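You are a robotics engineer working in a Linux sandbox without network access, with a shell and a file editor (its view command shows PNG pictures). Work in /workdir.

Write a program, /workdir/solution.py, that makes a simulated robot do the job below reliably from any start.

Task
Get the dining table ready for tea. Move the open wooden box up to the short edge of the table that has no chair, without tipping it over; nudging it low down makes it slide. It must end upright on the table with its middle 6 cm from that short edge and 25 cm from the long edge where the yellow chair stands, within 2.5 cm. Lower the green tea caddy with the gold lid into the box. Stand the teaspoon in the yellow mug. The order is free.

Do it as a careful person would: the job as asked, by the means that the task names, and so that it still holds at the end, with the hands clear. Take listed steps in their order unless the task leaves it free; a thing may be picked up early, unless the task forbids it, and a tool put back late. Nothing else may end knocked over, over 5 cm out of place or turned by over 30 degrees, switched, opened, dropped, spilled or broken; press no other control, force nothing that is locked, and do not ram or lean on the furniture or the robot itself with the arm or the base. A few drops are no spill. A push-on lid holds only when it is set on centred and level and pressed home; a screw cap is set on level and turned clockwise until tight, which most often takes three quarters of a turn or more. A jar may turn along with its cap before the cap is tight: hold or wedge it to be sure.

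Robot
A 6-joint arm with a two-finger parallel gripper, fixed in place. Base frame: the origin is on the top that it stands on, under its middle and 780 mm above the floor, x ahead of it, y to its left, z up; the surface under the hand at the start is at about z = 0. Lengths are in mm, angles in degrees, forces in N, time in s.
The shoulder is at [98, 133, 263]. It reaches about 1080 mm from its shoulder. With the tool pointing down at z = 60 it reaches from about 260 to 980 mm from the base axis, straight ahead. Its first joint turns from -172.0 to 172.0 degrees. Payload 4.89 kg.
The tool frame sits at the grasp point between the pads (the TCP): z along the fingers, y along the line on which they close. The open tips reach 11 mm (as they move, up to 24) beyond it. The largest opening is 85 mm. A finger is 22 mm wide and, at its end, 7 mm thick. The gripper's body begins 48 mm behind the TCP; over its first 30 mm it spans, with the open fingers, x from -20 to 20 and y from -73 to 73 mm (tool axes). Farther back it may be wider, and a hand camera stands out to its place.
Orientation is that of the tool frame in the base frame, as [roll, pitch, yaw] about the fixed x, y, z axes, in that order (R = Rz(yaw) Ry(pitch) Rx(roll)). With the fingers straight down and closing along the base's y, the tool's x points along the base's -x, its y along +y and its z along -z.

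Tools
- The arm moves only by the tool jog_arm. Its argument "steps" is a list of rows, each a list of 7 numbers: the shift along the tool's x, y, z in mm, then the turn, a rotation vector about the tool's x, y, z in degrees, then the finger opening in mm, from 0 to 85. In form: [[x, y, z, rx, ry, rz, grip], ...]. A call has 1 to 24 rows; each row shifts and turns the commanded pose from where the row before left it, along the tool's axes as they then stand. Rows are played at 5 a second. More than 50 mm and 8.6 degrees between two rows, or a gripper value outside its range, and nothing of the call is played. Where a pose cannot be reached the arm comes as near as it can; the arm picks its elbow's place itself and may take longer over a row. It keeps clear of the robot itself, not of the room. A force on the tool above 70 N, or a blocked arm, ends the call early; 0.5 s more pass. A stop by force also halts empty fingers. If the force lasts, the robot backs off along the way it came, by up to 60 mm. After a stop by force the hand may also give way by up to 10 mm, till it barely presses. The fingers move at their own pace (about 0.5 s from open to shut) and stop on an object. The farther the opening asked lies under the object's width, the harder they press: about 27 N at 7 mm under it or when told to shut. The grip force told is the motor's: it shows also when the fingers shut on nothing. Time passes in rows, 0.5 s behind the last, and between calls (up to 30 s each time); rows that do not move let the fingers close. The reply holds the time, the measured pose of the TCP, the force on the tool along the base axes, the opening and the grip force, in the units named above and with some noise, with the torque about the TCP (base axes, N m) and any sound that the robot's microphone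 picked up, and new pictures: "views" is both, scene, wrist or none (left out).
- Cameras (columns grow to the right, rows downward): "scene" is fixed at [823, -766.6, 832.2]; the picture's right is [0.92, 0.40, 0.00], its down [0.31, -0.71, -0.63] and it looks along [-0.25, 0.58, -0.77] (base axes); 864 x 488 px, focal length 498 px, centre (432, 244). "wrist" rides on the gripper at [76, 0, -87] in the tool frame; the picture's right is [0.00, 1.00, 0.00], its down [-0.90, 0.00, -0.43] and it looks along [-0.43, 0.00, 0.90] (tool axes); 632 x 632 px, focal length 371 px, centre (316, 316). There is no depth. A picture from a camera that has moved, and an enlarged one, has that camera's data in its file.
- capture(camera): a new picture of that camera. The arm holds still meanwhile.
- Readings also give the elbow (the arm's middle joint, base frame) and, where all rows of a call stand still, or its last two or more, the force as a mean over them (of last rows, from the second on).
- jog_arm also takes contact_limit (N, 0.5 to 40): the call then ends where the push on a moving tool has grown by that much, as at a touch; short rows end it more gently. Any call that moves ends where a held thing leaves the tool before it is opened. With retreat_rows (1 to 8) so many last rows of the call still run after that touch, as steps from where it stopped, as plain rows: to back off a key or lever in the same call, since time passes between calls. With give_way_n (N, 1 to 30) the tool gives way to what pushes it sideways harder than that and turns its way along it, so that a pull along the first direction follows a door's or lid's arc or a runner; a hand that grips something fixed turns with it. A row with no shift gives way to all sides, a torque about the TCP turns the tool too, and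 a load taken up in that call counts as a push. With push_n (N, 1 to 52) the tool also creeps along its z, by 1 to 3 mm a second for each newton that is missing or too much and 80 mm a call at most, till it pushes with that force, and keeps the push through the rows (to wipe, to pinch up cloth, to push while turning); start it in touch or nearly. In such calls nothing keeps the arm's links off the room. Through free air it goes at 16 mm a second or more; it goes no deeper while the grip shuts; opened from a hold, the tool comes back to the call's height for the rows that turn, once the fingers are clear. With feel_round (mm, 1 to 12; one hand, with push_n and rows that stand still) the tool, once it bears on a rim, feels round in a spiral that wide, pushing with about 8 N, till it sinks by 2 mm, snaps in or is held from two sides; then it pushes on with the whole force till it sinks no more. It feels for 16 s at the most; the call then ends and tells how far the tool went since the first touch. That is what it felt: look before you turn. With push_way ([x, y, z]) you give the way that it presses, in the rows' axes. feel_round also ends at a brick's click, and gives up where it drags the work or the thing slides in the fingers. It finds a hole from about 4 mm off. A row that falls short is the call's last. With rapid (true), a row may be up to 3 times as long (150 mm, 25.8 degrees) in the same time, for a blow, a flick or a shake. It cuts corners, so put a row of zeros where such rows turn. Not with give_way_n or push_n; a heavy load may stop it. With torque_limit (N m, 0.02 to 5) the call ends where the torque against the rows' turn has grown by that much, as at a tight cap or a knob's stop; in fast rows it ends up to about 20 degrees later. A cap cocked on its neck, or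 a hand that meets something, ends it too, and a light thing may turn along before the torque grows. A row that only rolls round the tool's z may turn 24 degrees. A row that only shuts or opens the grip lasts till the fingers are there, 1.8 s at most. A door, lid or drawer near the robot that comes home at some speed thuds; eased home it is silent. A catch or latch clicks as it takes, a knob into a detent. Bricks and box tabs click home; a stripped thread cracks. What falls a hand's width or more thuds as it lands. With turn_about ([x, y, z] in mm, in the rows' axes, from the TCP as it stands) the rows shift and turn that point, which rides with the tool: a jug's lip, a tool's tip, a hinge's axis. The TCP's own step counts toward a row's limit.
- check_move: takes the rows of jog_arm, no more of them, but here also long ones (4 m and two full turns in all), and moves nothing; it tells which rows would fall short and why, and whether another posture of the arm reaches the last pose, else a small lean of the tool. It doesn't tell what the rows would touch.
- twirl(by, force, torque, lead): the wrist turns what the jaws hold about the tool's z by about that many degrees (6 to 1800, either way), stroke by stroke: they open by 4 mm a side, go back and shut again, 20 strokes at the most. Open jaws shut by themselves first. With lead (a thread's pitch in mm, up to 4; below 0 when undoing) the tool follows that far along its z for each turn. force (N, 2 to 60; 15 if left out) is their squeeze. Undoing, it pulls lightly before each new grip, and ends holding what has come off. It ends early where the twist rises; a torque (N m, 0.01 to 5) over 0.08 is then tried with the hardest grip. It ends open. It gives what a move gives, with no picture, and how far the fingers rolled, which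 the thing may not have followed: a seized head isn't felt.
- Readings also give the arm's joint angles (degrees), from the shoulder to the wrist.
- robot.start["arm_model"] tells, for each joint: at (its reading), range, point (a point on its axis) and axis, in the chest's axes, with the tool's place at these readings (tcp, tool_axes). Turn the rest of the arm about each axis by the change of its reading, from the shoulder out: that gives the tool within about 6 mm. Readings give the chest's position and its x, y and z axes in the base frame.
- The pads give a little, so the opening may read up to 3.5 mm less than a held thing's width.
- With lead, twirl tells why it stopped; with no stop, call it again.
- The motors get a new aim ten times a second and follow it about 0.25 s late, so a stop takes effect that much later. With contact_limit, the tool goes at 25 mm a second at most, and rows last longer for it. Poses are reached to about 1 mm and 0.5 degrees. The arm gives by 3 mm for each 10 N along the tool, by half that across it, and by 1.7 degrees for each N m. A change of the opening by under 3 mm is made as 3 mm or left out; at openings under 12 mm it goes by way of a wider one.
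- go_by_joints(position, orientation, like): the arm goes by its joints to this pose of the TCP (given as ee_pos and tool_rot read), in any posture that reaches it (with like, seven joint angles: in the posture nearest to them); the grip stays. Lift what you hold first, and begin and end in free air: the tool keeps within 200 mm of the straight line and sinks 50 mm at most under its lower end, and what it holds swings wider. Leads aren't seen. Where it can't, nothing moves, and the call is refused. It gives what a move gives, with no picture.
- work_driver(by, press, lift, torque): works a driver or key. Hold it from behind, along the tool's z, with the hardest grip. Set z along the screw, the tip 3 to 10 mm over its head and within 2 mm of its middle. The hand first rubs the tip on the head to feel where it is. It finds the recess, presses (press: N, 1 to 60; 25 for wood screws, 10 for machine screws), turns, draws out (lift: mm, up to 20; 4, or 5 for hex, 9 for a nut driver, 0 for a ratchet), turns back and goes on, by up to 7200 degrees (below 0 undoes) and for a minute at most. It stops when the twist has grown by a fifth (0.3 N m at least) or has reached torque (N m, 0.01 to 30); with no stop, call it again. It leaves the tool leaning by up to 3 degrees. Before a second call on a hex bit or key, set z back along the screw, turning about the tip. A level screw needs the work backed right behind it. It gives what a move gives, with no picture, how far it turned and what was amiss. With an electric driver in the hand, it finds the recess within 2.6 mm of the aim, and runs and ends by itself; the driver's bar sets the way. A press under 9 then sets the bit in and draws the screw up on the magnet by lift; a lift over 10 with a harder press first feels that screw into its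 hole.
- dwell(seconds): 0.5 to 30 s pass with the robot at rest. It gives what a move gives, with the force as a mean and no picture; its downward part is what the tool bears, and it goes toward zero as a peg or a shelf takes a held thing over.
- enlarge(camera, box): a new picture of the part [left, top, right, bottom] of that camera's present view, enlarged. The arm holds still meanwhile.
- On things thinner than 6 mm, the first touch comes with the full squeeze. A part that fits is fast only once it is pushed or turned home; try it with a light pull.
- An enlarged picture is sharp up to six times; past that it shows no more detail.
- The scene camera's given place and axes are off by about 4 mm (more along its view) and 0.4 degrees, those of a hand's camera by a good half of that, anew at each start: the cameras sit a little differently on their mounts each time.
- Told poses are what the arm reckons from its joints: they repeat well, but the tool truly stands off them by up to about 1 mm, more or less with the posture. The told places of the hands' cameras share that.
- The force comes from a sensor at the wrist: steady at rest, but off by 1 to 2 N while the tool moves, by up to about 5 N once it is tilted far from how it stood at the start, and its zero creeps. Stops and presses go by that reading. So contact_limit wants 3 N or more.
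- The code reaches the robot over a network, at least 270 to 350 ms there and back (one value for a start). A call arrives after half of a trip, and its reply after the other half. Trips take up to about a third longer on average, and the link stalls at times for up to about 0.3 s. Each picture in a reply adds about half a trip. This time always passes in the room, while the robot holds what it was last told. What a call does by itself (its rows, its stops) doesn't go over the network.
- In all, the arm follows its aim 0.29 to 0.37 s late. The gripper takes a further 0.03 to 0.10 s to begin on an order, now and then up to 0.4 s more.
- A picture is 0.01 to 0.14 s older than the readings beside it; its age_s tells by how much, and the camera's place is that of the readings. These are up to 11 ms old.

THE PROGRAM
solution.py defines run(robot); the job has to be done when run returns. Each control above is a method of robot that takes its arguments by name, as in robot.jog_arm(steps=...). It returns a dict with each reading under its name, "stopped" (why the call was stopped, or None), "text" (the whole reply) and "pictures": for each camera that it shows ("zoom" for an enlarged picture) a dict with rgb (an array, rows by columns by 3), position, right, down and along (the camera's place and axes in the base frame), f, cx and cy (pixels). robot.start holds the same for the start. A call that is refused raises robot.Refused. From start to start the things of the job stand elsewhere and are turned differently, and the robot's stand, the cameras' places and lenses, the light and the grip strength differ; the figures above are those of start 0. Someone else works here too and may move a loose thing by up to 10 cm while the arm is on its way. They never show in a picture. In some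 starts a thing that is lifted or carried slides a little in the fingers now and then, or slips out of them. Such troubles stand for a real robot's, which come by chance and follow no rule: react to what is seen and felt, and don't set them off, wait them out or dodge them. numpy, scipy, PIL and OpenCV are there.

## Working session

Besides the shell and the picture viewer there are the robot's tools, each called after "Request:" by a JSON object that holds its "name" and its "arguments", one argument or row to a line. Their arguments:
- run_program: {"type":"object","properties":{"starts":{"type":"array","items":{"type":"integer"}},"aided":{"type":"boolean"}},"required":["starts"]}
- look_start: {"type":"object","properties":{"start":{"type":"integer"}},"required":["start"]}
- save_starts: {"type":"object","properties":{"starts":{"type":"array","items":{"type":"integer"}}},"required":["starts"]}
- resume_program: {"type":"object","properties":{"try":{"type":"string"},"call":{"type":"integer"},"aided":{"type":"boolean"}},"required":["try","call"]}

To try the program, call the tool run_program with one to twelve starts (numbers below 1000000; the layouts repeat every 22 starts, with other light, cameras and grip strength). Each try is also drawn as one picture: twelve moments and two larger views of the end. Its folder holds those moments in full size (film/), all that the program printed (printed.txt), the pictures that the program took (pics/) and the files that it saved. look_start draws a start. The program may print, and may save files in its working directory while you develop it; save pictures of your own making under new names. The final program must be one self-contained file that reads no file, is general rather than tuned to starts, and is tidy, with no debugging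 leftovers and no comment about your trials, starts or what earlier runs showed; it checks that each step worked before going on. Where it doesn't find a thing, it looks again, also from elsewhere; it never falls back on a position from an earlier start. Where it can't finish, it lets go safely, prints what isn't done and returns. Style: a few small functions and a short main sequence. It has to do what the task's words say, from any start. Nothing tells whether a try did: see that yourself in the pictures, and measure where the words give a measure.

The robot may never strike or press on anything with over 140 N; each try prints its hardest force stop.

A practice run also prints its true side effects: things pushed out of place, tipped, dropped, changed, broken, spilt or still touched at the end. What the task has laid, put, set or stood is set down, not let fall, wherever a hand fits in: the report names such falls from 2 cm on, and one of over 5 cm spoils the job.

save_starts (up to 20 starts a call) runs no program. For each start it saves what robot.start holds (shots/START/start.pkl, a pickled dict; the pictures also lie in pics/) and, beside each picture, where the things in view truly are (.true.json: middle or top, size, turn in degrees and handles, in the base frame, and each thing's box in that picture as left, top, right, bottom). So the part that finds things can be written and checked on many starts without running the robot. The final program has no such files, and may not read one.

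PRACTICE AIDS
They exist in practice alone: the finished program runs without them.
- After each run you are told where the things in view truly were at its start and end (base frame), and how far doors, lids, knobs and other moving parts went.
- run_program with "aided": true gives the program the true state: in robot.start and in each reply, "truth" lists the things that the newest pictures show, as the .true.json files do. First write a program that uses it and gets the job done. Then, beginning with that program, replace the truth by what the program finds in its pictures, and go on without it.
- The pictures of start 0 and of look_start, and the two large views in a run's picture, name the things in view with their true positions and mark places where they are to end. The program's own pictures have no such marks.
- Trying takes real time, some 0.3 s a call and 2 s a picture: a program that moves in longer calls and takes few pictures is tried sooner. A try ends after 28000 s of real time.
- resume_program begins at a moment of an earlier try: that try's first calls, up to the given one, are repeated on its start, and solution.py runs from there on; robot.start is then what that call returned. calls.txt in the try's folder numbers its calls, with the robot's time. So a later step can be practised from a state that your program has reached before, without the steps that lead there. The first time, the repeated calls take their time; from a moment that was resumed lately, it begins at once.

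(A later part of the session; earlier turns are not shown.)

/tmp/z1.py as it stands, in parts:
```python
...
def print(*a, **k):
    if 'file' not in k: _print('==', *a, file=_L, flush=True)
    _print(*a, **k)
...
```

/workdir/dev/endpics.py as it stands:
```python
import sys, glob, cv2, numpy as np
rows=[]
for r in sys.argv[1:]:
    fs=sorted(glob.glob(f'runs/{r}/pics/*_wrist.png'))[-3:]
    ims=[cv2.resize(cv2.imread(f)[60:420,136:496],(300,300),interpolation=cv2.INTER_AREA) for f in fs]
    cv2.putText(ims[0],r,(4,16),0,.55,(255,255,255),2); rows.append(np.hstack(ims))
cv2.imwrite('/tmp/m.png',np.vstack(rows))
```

View /tmp/m.png

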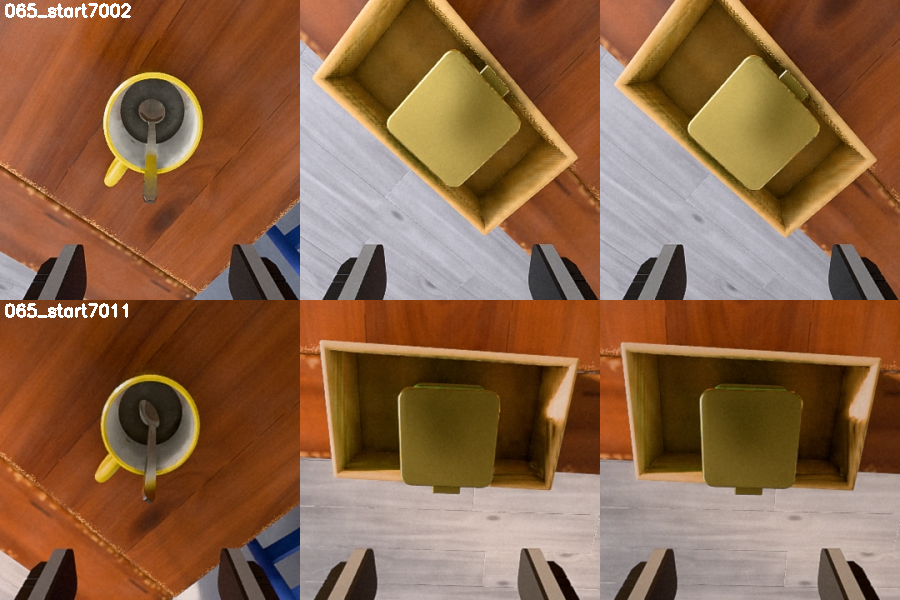

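View /workdir/runs/065_start7011/film.png

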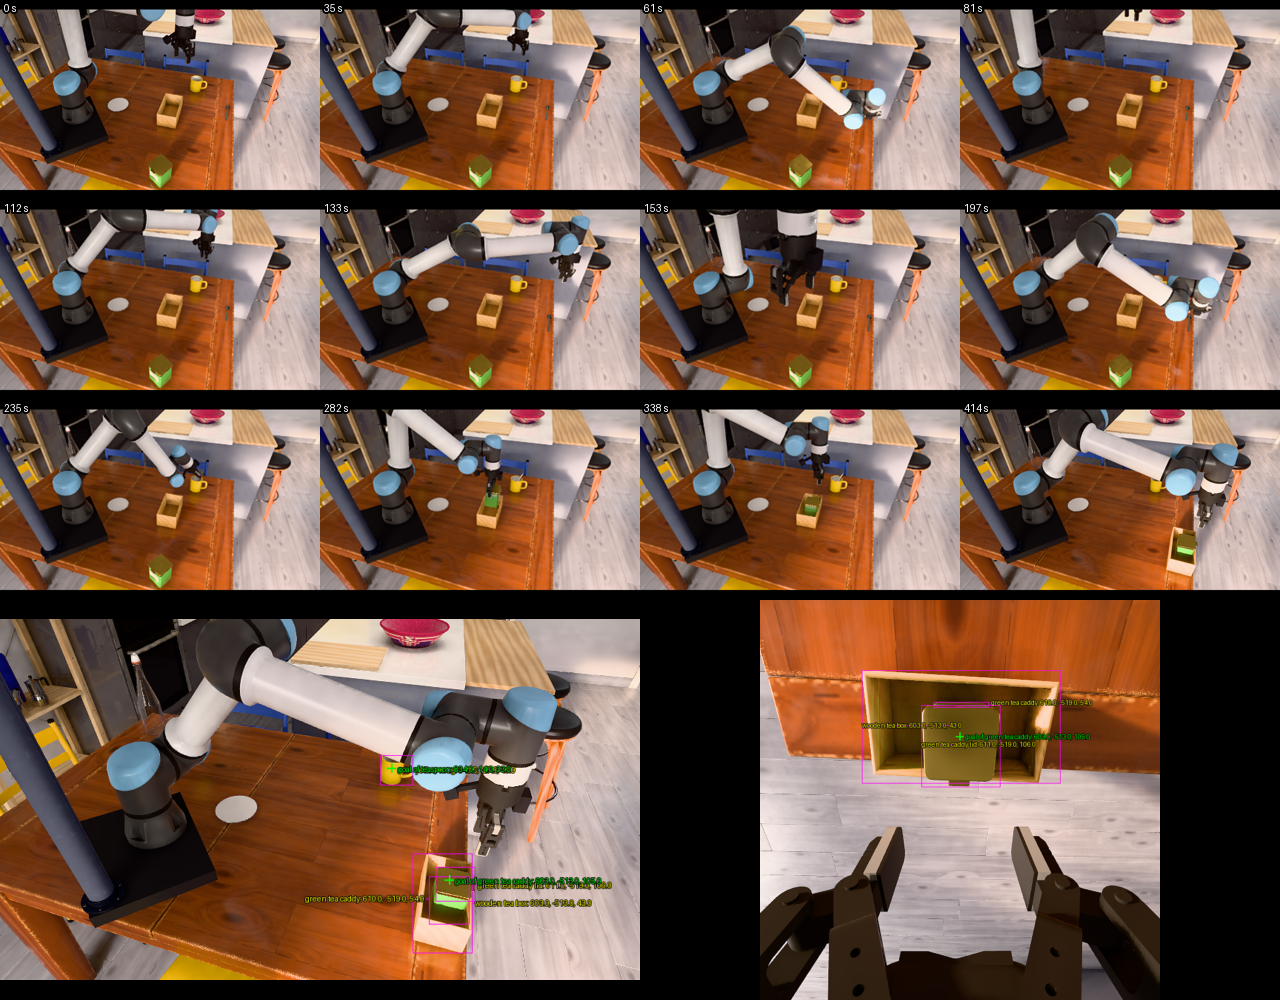

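Request:
{"name": "run_program", "arguments": {
  "starts": [7012,7013,7014,7015,7016,7017,7018,7019,7020,7021,131313,555001]
}}

```text
start 7012: the program ran to its end; ended at 421 s after 173 calls; force stops 0; side effects: none; picture: runs/066_start7012/film.png
truly, at the start (base frame, mm): wooden tea box middle [616.0, -399.0, 43.0], turned -45.0 degrees; dining table top [293.0, 4.0, 0.0], turned -46.0 degrees; green tea caddy middle [264.0, -613.0, 48.0], turned -159.0 degrees; teaspoon middle [551.0, -212.0, 6.0], turned 32.0 degrees; yellow mug middle [812.0, -133.0, 46.0], turned -45.0 degrees
truly, at the end (base frame, mm): wooden tea box middle [573.0, -627.0, 43.0], turned -47.0 degrees; dining table top [293.0, 4.0, 0.0], turned -46.0 degrees; green tea caddy middle [569.0, -623.0, 54.0], turned -136.0 degrees; green tea caddy lid middle [568.0, -623.0, 106.0], turned to -0.0 degrees (shut 0.0, open 110.0)
truly, parts that move: green tea caddy lid turns from 0 (shut) to 110 (open) degrees: -0 at the start, -0 to 0.1 on the way, -0 at the end
Trouble: the spoon slipped out of the fingers.
Trouble: the spoon slipped out of the fingers.
Trouble: the spoon slipped out of the fingers.
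The table is ready for tea.

start 7013: the program ran to its end; ended at 198 s after 78 calls; force stops 0; side effects: none; picture: runs/066_start7013/film.png
truly, at the start (base frame, mm): wooden tea box middle [745.0, -408.0, 43.0], turned -45.0 degrees; dining table top [293.0, 74.0, 0.0], turned -46.0 degrees; green tea caddy middle [293.0, -566.0, 48.0], turned -118.0 degrees; teaspoon middle [512.0, -219.0, 6.0], turned 149.0 degrees; yellow mug middle [812.0, -62.0, 46.0], turned -45.0 degrees; green tea caddy lid middle [292.0, -565.0, 100.0], turned to -0.0 degrees (shut 0.0, open 110.0)
truly, at the end (base frame, mm): wooden tea box middle [573.0, -550.0, 43.0], turned -46.0 degrees; dining table top [293.0, 74.0, 0.0], turned -46.0 degrees; green tea caddy middle [574.0, -547.0, 54.0], turned -136.0 degrees; teaspoon middle [816.0, -47.0, 65.0], turned 48.0 degrees; yellow mug middle [812.0, -62.0, 46.0], turned -45.0 degrees; green tea caddy lid middle [574.0, -547.0, 106.0], turned to -0.0 degrees (shut 0.0, open 110.0)
truly, parts that move: green tea caddy lid turns from 0 (shut) to 110 (open) degrees: -0 at the start, -0 to -0 on the way, -0 at the end
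The table is ready for tea.

start 7014: the program ran to its end; ended at 205 s after 88 calls; force stops 0; side effects: none; picture: runs/066_start7014/film.png
truly, at the start (base frame, mm): wooden tea box middle [555.0, -485.0, 43.0], turned -45.0 degrees; dining table top [364.0, 74.0, 0.0], turned -46.0 degrees; green tea caddy middle [447.0, -270.0, 48.0], turned 38.0 degrees; teaspoon middle [743.0, -284.0, 6.0], turned -142.0 degrees; yellow mug middle [883.0, -62.0, 46.0], turned -45.0 degrees; green tea caddy lid middle [448.0, -270.0, 100.0], turned to -0.0 degrees (shut 0.0, open 110.0)
truly, at the end (base frame, mm): wooden tea box middle [639.0, -549.0, 43.0], turned -47.0 degrees; dining table top [364.0, 74.0, 0.0], turned -46.0 degrees; green tea caddy middle [637.0, -549.0, 54.0], turned 43.0 degrees; teaspoon middle [885.0, -49.0, 65.0], turned 44.0 degrees; yellow mug middle [883.0, -62.0, 46.0], turned -45.0 degrees; green tea caddy lid middle [638.0, -549.0, 106.0], turned to -0.0 degrees (shut 0.0, open 110.0)
truly, parts that move: green tea caddy lid turns from 0 (shut) to 110 (open) degrees: -0 at the start, -0 to -0 on the way, -0 at the end
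The table is ready for tea.

start 7015: the program ran to its end; ended at 285 s after 124 calls; force stops 0; side effects: none; picture: runs/066_start7015/film.png
truly, at the start (base frame, mm): wooden tea box middle [582.0, -532.0, 43.0], turned -45.0 degrees; dining table top [293.0, 4.0, 0.0], turned -46.0 degrees; green tea caddy middle [480.0, -453.0, 48.0], turned 53.0 degrees; teaspoon middle [567.0, -343.0, 6.0], turned 115.0 degrees; yellow mug middle [812.0, -133.0, 46.0], turned -45.0 degrees; green tea caddy lid middle [481.0, -453.0, 100.0], turned to -0.0 degrees (shut 0.0, open 110.0)
truly, at the end (base frame, mm): wooden tea box middle [570.0, -619.0, 43.0], turned -47.0 degrees; dining table top [293.0, 4.0, 0.0], turned -46.0 degrees; green tea caddy middle [569.0, -616.0, 54.0], turned 43.0 degrees; teaspoon middle [818.0, -123.0, 65.0], turned 82.0 degrees; yellow mug middle [812.0, -133.0, 46.0], turned -45.0 degrees; green tea caddy lid middle [569.0, -617.0, 106.0], turned to -0.0 degrees (shut 0.0, open 110.0)
truly, parts that move: green tea caddy lid turns from 0 (shut) to 110 (open) degrees: -0 at the start, -0 to 1.2 on the way, -0 at the end
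Trouble: the spoon slipped out of the fingers.
The table is ready for tea.

start 7016: the program ran to its end; ended at 224 s after 88 calls; force stops 0; side effects: none; picture: runs/066_start7016/film.png
truly, at the start (base frame, mm): wooden tea box middle [517.0, -257.0, 43.0], turned -45.0 degrees; dining table top [329.0, 39.0, 0.0], turned -47.0 degrees; green tea caddy middle [395.0, -663.0, 48.0], turned -132.0 degrees; teaspoon middle [827.0, -304.0, 6.0], turned -6.0 degrees; yellow mug middle [848.0, -98.0, 46.0], turned -45.0 degrees; green tea caddy lid middle [394.0, -663.0, 100.0], turned to -0.0 degrees (shut 0.0, open 110.0)
truly, at the end (base frame, mm): wooden tea box middle [607.0, -589.0, 43.0], turned -46.0 degrees; dining table top [329.0, 39.0, 0.0], turned -47.0 degrees; green tea caddy middle [605.0, -588.0, 54.0], turned -136.0 degrees; teaspoon middle [850.0, -87.0, 63.0], turned 84.0 degrees; yellow mug middle [848.0, -98.0, 46.0], turned -45.0 degrees; green tea caddy lid middle [605.0, -587.0, 106.0], turned to -0.0 degrees (shut 0.0, open 110.0)
truly, parts that move: green tea caddy lid turns from 0 (shut) to 110 (open) degrees: -0 at the start, -0 to -0 on the way, -0 at the end
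The table is ready for tea.

start 7017: the program ran to its end; ended at 372 s after 147 calls; force stops 0; side effects: none; picture: runs/066_start7017/film.png
truly, at the start (base frame, mm): wooden tea box middle [857.0, -435.0, 43.0], turned -45.0 degrees; dining table top [399.0, 39.0, 0.0], turned -46.0 degrees; green tea caddy middle [362.0, -570.0, 48.0], turned -121.0 degrees; teaspoon middle [762.0, -260.0, 6.0], turned 101.0 degrees; yellow mug middle [918.0, -98.0, 46.0], turned -45.0 degrees; coaster middle [368.0, 19.0, 4.0], turned -45.0 degrees
truly, at the end (base frame, mm): wooden tea box middle [676.0, -583.0, 43.0], turned -47.0 degrees; dining table top [399.0, 39.0, 0.0], turned -46.0 degrees; green tea caddy middle [676.0, -581.0, 54.0], turned -137.0 degrees; teaspoon middle [927.0, -86.0, 66.0], turned 84.0 degrees; yellow mug middle [918.0, -98.0, 46.0], turned -45.0 degrees; green tea caddy lid middle [676.0, -580.0, 106.0], turned to -0.0 degrees (shut 0.0, open 110.0)
truly, parts that move: green tea caddy lid turns from 0 (shut) to 110 (open) degrees: -0 at the start, -0 to 37.7 on the way, -0 at the end
Trouble: there is no room to lower the caddy into the box.
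Trouble: the caddy has slid in the fingers.
The table is ready for tea.

start 7018: the program ran to its end; ended at 207 s after 88 calls; force stops 0; side effects: none; picture: runs/066_start7018/film.png
truly, at the start (base frame, mm): wooden tea box middle [588.0, -522.0, 43.0], turned -45.0 degrees; dining table top [329.0, 39.0, 0.0], turned -47.0 degrees; green tea caddy middle [473.0, -334.0, 48.0], turned 128.0 degrees; teaspoon middle [839.0, -362.0, 6.0], turned 162.0 degrees; yellow mug middle [848.0, -98.0, 46.0], turned -45.0 degrees; green tea caddy lid middle [473.0, -334.0, 100.0], turned to -0.0 degrees (shut 0.0, open 110.0)
truly, at the end (base frame, mm): wooden tea box middle [607.0, -592.0, 43.0], turned -47.0 degrees; dining table top [329.0, 39.0, 0.0], turned -47.0 degrees; green tea caddy middle [603.0, -588.0, 54.0], turned -136.0 degrees; teaspoon middle [851.0, -86.0, 64.0], turned 84.0 degrees; yellow mug middle [848.0, -98.0, 46.0], turned -45.0 degrees; green tea caddy lid middle [603.0, -588.0, 106.0], turned to -0.0 degrees (shut 0.0, open 110.0)
truly, parts that move: green tea caddy lid turns from 0 (shut) to 110 (open) degrees: -0 at the start, -0 to 1.6 on the way, -0 at the end
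The table is ready for tea.

start 7019: the program ran to its end; ended at 208 s after 87 calls; force stops 0; side effects: none; picture: runs/066_start7019/film.png
truly, at the start (base frame, mm): wooden tea box middle [589.0, -498.0, 43.0], turned -45.0 degrees; dining table top [258.0, 39.0, 0.0], turned -46.0 degrees; green tea caddy middle [308.0, -474.0, 48.0], turned 19.0 degrees; teaspoon middle [506.0, -343.0, 6.0], turned 75.0 degrees; yellow mug middle [777.0, -98.0, 46.0], turned -45.0 degrees; coaster middle [227.0, 19.0, 4.0], turned -45.0 degrees
truly, at the end (base frame, mm): wooden tea box middle [541.0, -580.0, 43.0], turned -47.0 degrees; dining table top [258.0, 39.0, 0.0], turned -46.0 degrees; green tea caddy middle [544.0, -577.0, 54.0], turned 44.0 degrees; teaspoon middle [783.0, -84.0, 65.0], turned 84.0 degrees; yellow mug middle [777.0, -98.0, 46.0], turned -45.0 degrees; green tea caddy lid middle [545.0, -577.0, 106.0], turned to -0.0 degrees (shut 0.0, open 110.0)
truly, parts that move: green tea caddy lid turns from 0 (shut) to 110 (open) degrees: -0 at the start, -0 to -0 on the way, -0 at the end
The table is ready for tea.

start 7020: the program ran to its end; ended at 272 s after 118 calls; force stops 0; side effects: none; picture: runs/066_start7020/film.png
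truly, at the start (base frame, mm): wooden tea box middle [625.0, -469.0, 43.0], turned -45.0 degrees; dining table top [293.0, 74.0, 0.0], turned -46.0 degrees; green tea caddy middle [385.0, -479.0, 48.0], turned -128.0 degrees; teaspoon middle [782.0, -314.0, 6.0], turned -173.0 degrees; yellow mug middle [812.0, -62.0, 46.0], turned -45.0 degrees; green tea caddy lid middle [384.0, -479.0, 100.0], turned to -0.0 degrees (shut 0.0, open 110.0)
truly, at the end (base frame, mm): wooden tea box middle [572.0, -554.0, 43.0], turned -47.0 degrees; dining table top [293.0, 74.0, 0.0], turned -46.0 degrees; green tea caddy middle [569.0, -552.0, 54.0], turned -137.0 degrees; teaspoon middle [815.0, -50.0, 64.0], turned 78.0 degrees; yellow mug middle [812.0, -62.0, 46.0], turned -45.0 degrees; green tea caddy lid middle [568.0, -551.0, 106.0], turned to -0.0 degrees (shut 0.0, open 110.0)
truly, parts that move: green tea caddy lid turns from 0 (shut) to 110 (open) degrees: -0 at the start, -0 to -0 on the way, -0 at the end
Trouble: the spoon slipped out of the fingers.
The table is ready for tea.

start 7021: the program ran to its end; ended at 235 s after 97 calls; force stops 0; side effects: none; picture: runs/066_start7021/film.png
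truly, at the start (base frame, mm): wooden tea box middle [460.0, -544.0, 43.0], turned -45.0 degrees; dining table top [293.0, 74.0, 0.0], turned -47.0 degrees; green tea caddy middle [301.0, -496.0, 48.0], turned -10.0 degrees; teaspoon middle [589.0, -274.0, 6.0], turned -66.0 degrees; yellow mug middle [812.0, -63.0, 46.0], turned -45.0 degrees; green tea caddy lid middle [301.0, -497.0, 100.0], turned to -0.0 degrees (shut 0.0, open 110.0)
truly, at the end (base frame, mm): wooden tea box middle [571.0, -552.0, 43.0], turned -46.0 degrees; dining table top [293.0, 74.0, 0.0], turned -47.0 degrees; green tea caddy middle [566.0, -552.0, 54.0], turned 44.0 degrees; teaspoon middle [816.0, -50.0, 66.0], turned 52.0 degrees; yellow mug middle [812.0, -63.0, 46.0], turned -45.0 degrees; green tea caddy lid middle [566.0, -553.0, 106.0], turned to -0.0 degrees (shut 0.0, open 110.0)
truly, parts that move: green tea caddy lid turns from 0 (shut) to 110 (open) degrees: -0 at the start, -0 to -0 on the way, -0 at the end
The table is ready for tea.

start 131313: the program ran to its end; ended at 308 s after 121 calls; force stops 0; side effects: none; picture: runs/066_start131313/film.png
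truly, at the start (base frame, mm): wooden tea box middle [745.0, -408.0, 43.0], turned -45.0 degrees; green tea caddy middle [293.0, -566.0, 48.0], turned -118.0 degrees; teaspoon middle [512.0, -219.0, 6.0], turned 149.0 degrees; yellow mug middle [812.0, -62.0, 46.0], turned -45.0 degrees
truly, at the end (base frame, mm): wooden tea box middle [573.0, -548.0, 43.0], turned -47.0 degrees; green tea caddy middle [573.0, -546.0, 54.0], turned -136.0 degrees; teaspoon middle [822.0, -50.0, 67.0], turned 80.0 degrees; yellow mug middle [812.0, -62.0, 46.0], turned -45.0 degrees; green tea caddy lid middle [573.0, -546.0, 106.0], turned to -0.0 degrees (shut 0.0, open 110.0)
truly, parts that move: green tea caddy lid turns from 0 (shut) to 110 (open) degrees: -0 at the start, -0 to 40.2 on the way, -0 at the end
Trouble: the caddy has slid in the fingers.
The table is ready for tea.

start 555001: the program ran to its end; ended at 313 s after 130 calls; force stops 0; side effects: none; picture: runs/066_start555001/film.png
truly, at the start (base frame, mm): wooden tea box middle [644.0, -526.0, 43.0], turned -45.0 degrees; dining table top [329.0, 39.0, 0.0], turned -46.0 degrees; green tea caddy middle [343.0, -549.0, 48.0], turned -86.0 degrees; teaspoon middle [733.0, -288.0, 6.0], turned -17.0 degrees; yellow mug middle [848.0, -98.0, 46.0], turned -45.0 degrees; green tea caddy lid middle [343.0, -550.0, 100.0], turned to -0.0 degrees (shut 0.0, open 110.0)
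truly, at the end (base frame, mm): wooden tea box middle [606.0, -582.0, 43.0], turned -46.0 degrees; dining table top [329.0, 39.0, 0.0], turned -46.0 degrees; green tea caddy middle [606.0, -583.0, 54.0], turned -136.0 degrees; teaspoon middle [855.0, -88.0, 66.0], turned 84.0 degrees; yellow mug middle [848.0, -98.0, 46.0], turned -45.0 degrees; green tea caddy lid middle [606.0, -582.0, 106.0], turned to -0.0 degrees (shut 0.0, open 110.0)
truly, parts that move: green tea caddy lid turns from 0 (shut) to 110 (open) degrees: -0 at the start, -0 to -0 on the way, -0 at the end
Trouble: the caddy slipped out of the fingers.
The table is ready for tea.
```

```bash
cd /workdir && python3 dev/endpics.py 066_start7012 066_start555001 && python3 - <<'EOF'
import numpy as np
D={7000:(608,-591,848,-98),7001:(602,-516,848,-27),7002:(641,-623,883,-133),7003:(608,-584,848,-98),7004:(574,-555,812,-63),7005:(644,-556,883,-63),7006:(608,-585,848,-98),7007:(644,-556,883,-63),7008:(609,-510,848,-27),7009:(638,-547,883,-63),7010:(643,-621,883,-133),7011:(603,-513,848,-27),
7012:(573,-627,812,-133),7013:(573,-550,812,-62),7014:(639,-549,883,-62),7015:(570,-619,812,-133),7016:(607,-589,848,-98),7017:(676,-583,918,-98),7018:(607,-592,848,-98),7019:(541,-580,777,-98),7020:(572,-554,812,-62),7021:(571,-552,812,-63),131313:(573,-548,812,-62),555001:(606,-582,848,-98)}
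d=np.array([np.subtract(v[:2],v[2:])-[-233,-489] for v in D.values()])
print('to mark max',np.hypot(*d.T).max().round(1),' to words max',np.hypot(*(d-[-16.6,-1.4]).T).max().round(1))
EOF
echo "tries with slip/slide: $(grep -l 'slip\|slid' runs/06[56]_*/printed.txt | wc -l); slipped out: $(cat runs/06[56]_*/printed.txt | grep -c slipped) in $(grep -l slipped runs/06[56]_*/printed.txt | wc -l) tries; slid: $(cat runs/06[56]_*/printed.txt | grep -c 'has slid')"; cmp solution.py final_v5.py && cmp solution.py runs/066_start7012/solution.py && echo identical; python3 -m pyflakes solution.py 2>&1 | head; grep -n "#" solution.py | grep -v "# -----" | cut -c1-140
```

```text
to mark max 13.0  to words max 16.0
tries with slip/slide: 12; slipped out: 12 in 10 tries; slid: 3
identical
python3.13: No module named pyflakes
17:FROM_SHORT_EDGE, FROM_LONG_EDGE = 56, 258   # the aim: 60 and 250 are asked, within 25
21:HINGE = np.array([-38.0, 0, 96])        # of the caddy's lid, whose tab points along x
22:FOOT = np.array([-51.0, 0, 37])         # the bottom of a fallen caddy, whose lid points along x
28:SPOON_HOLDS = 22, 12                    # from the handle's end
29:SPOON_LEAN = 20                         # from upright, as it is set into the mug
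30:PAD_CORNER = np.array([-11.0, 0, 23])   # the fingertips' rear corner, in tool axes
31:CADDY_HOLD = 71                         # so deep that the fingertips get the body, not just the lid
34:# How a thing looks in one state: convex parts, each with a paint, the hindmost first.
36:# A thing's middle, and the way of its length, its lid, its handle or its bowl.
38:# A thing in the fingers: its pose in tool axes, and the tool's pose where it was taken.
309:# How much each of these colours speaks for or against a kind of surface.
597:        self.spoon_was_taken = False    # from then on it may be in the mug
598:        self.lid_in_doubt = False       # a slip can leave the caddy's lid ajar by less than shows
646:        colour = WOOD if name == "caddy" else None      # the caddy may stand in the box
707:        if name != "box":       # from the side, its shaded walls can pass for the table
```

View /tmp/m.png

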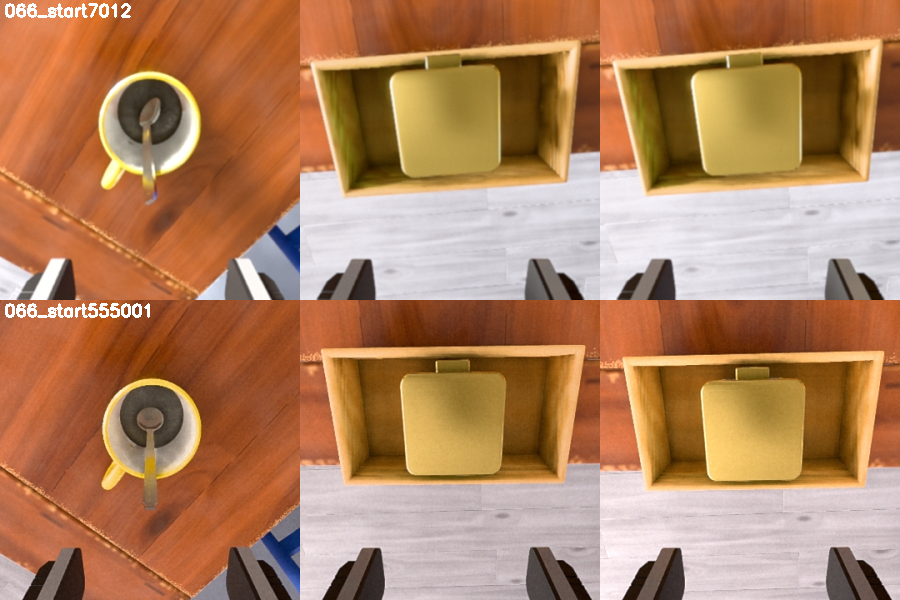

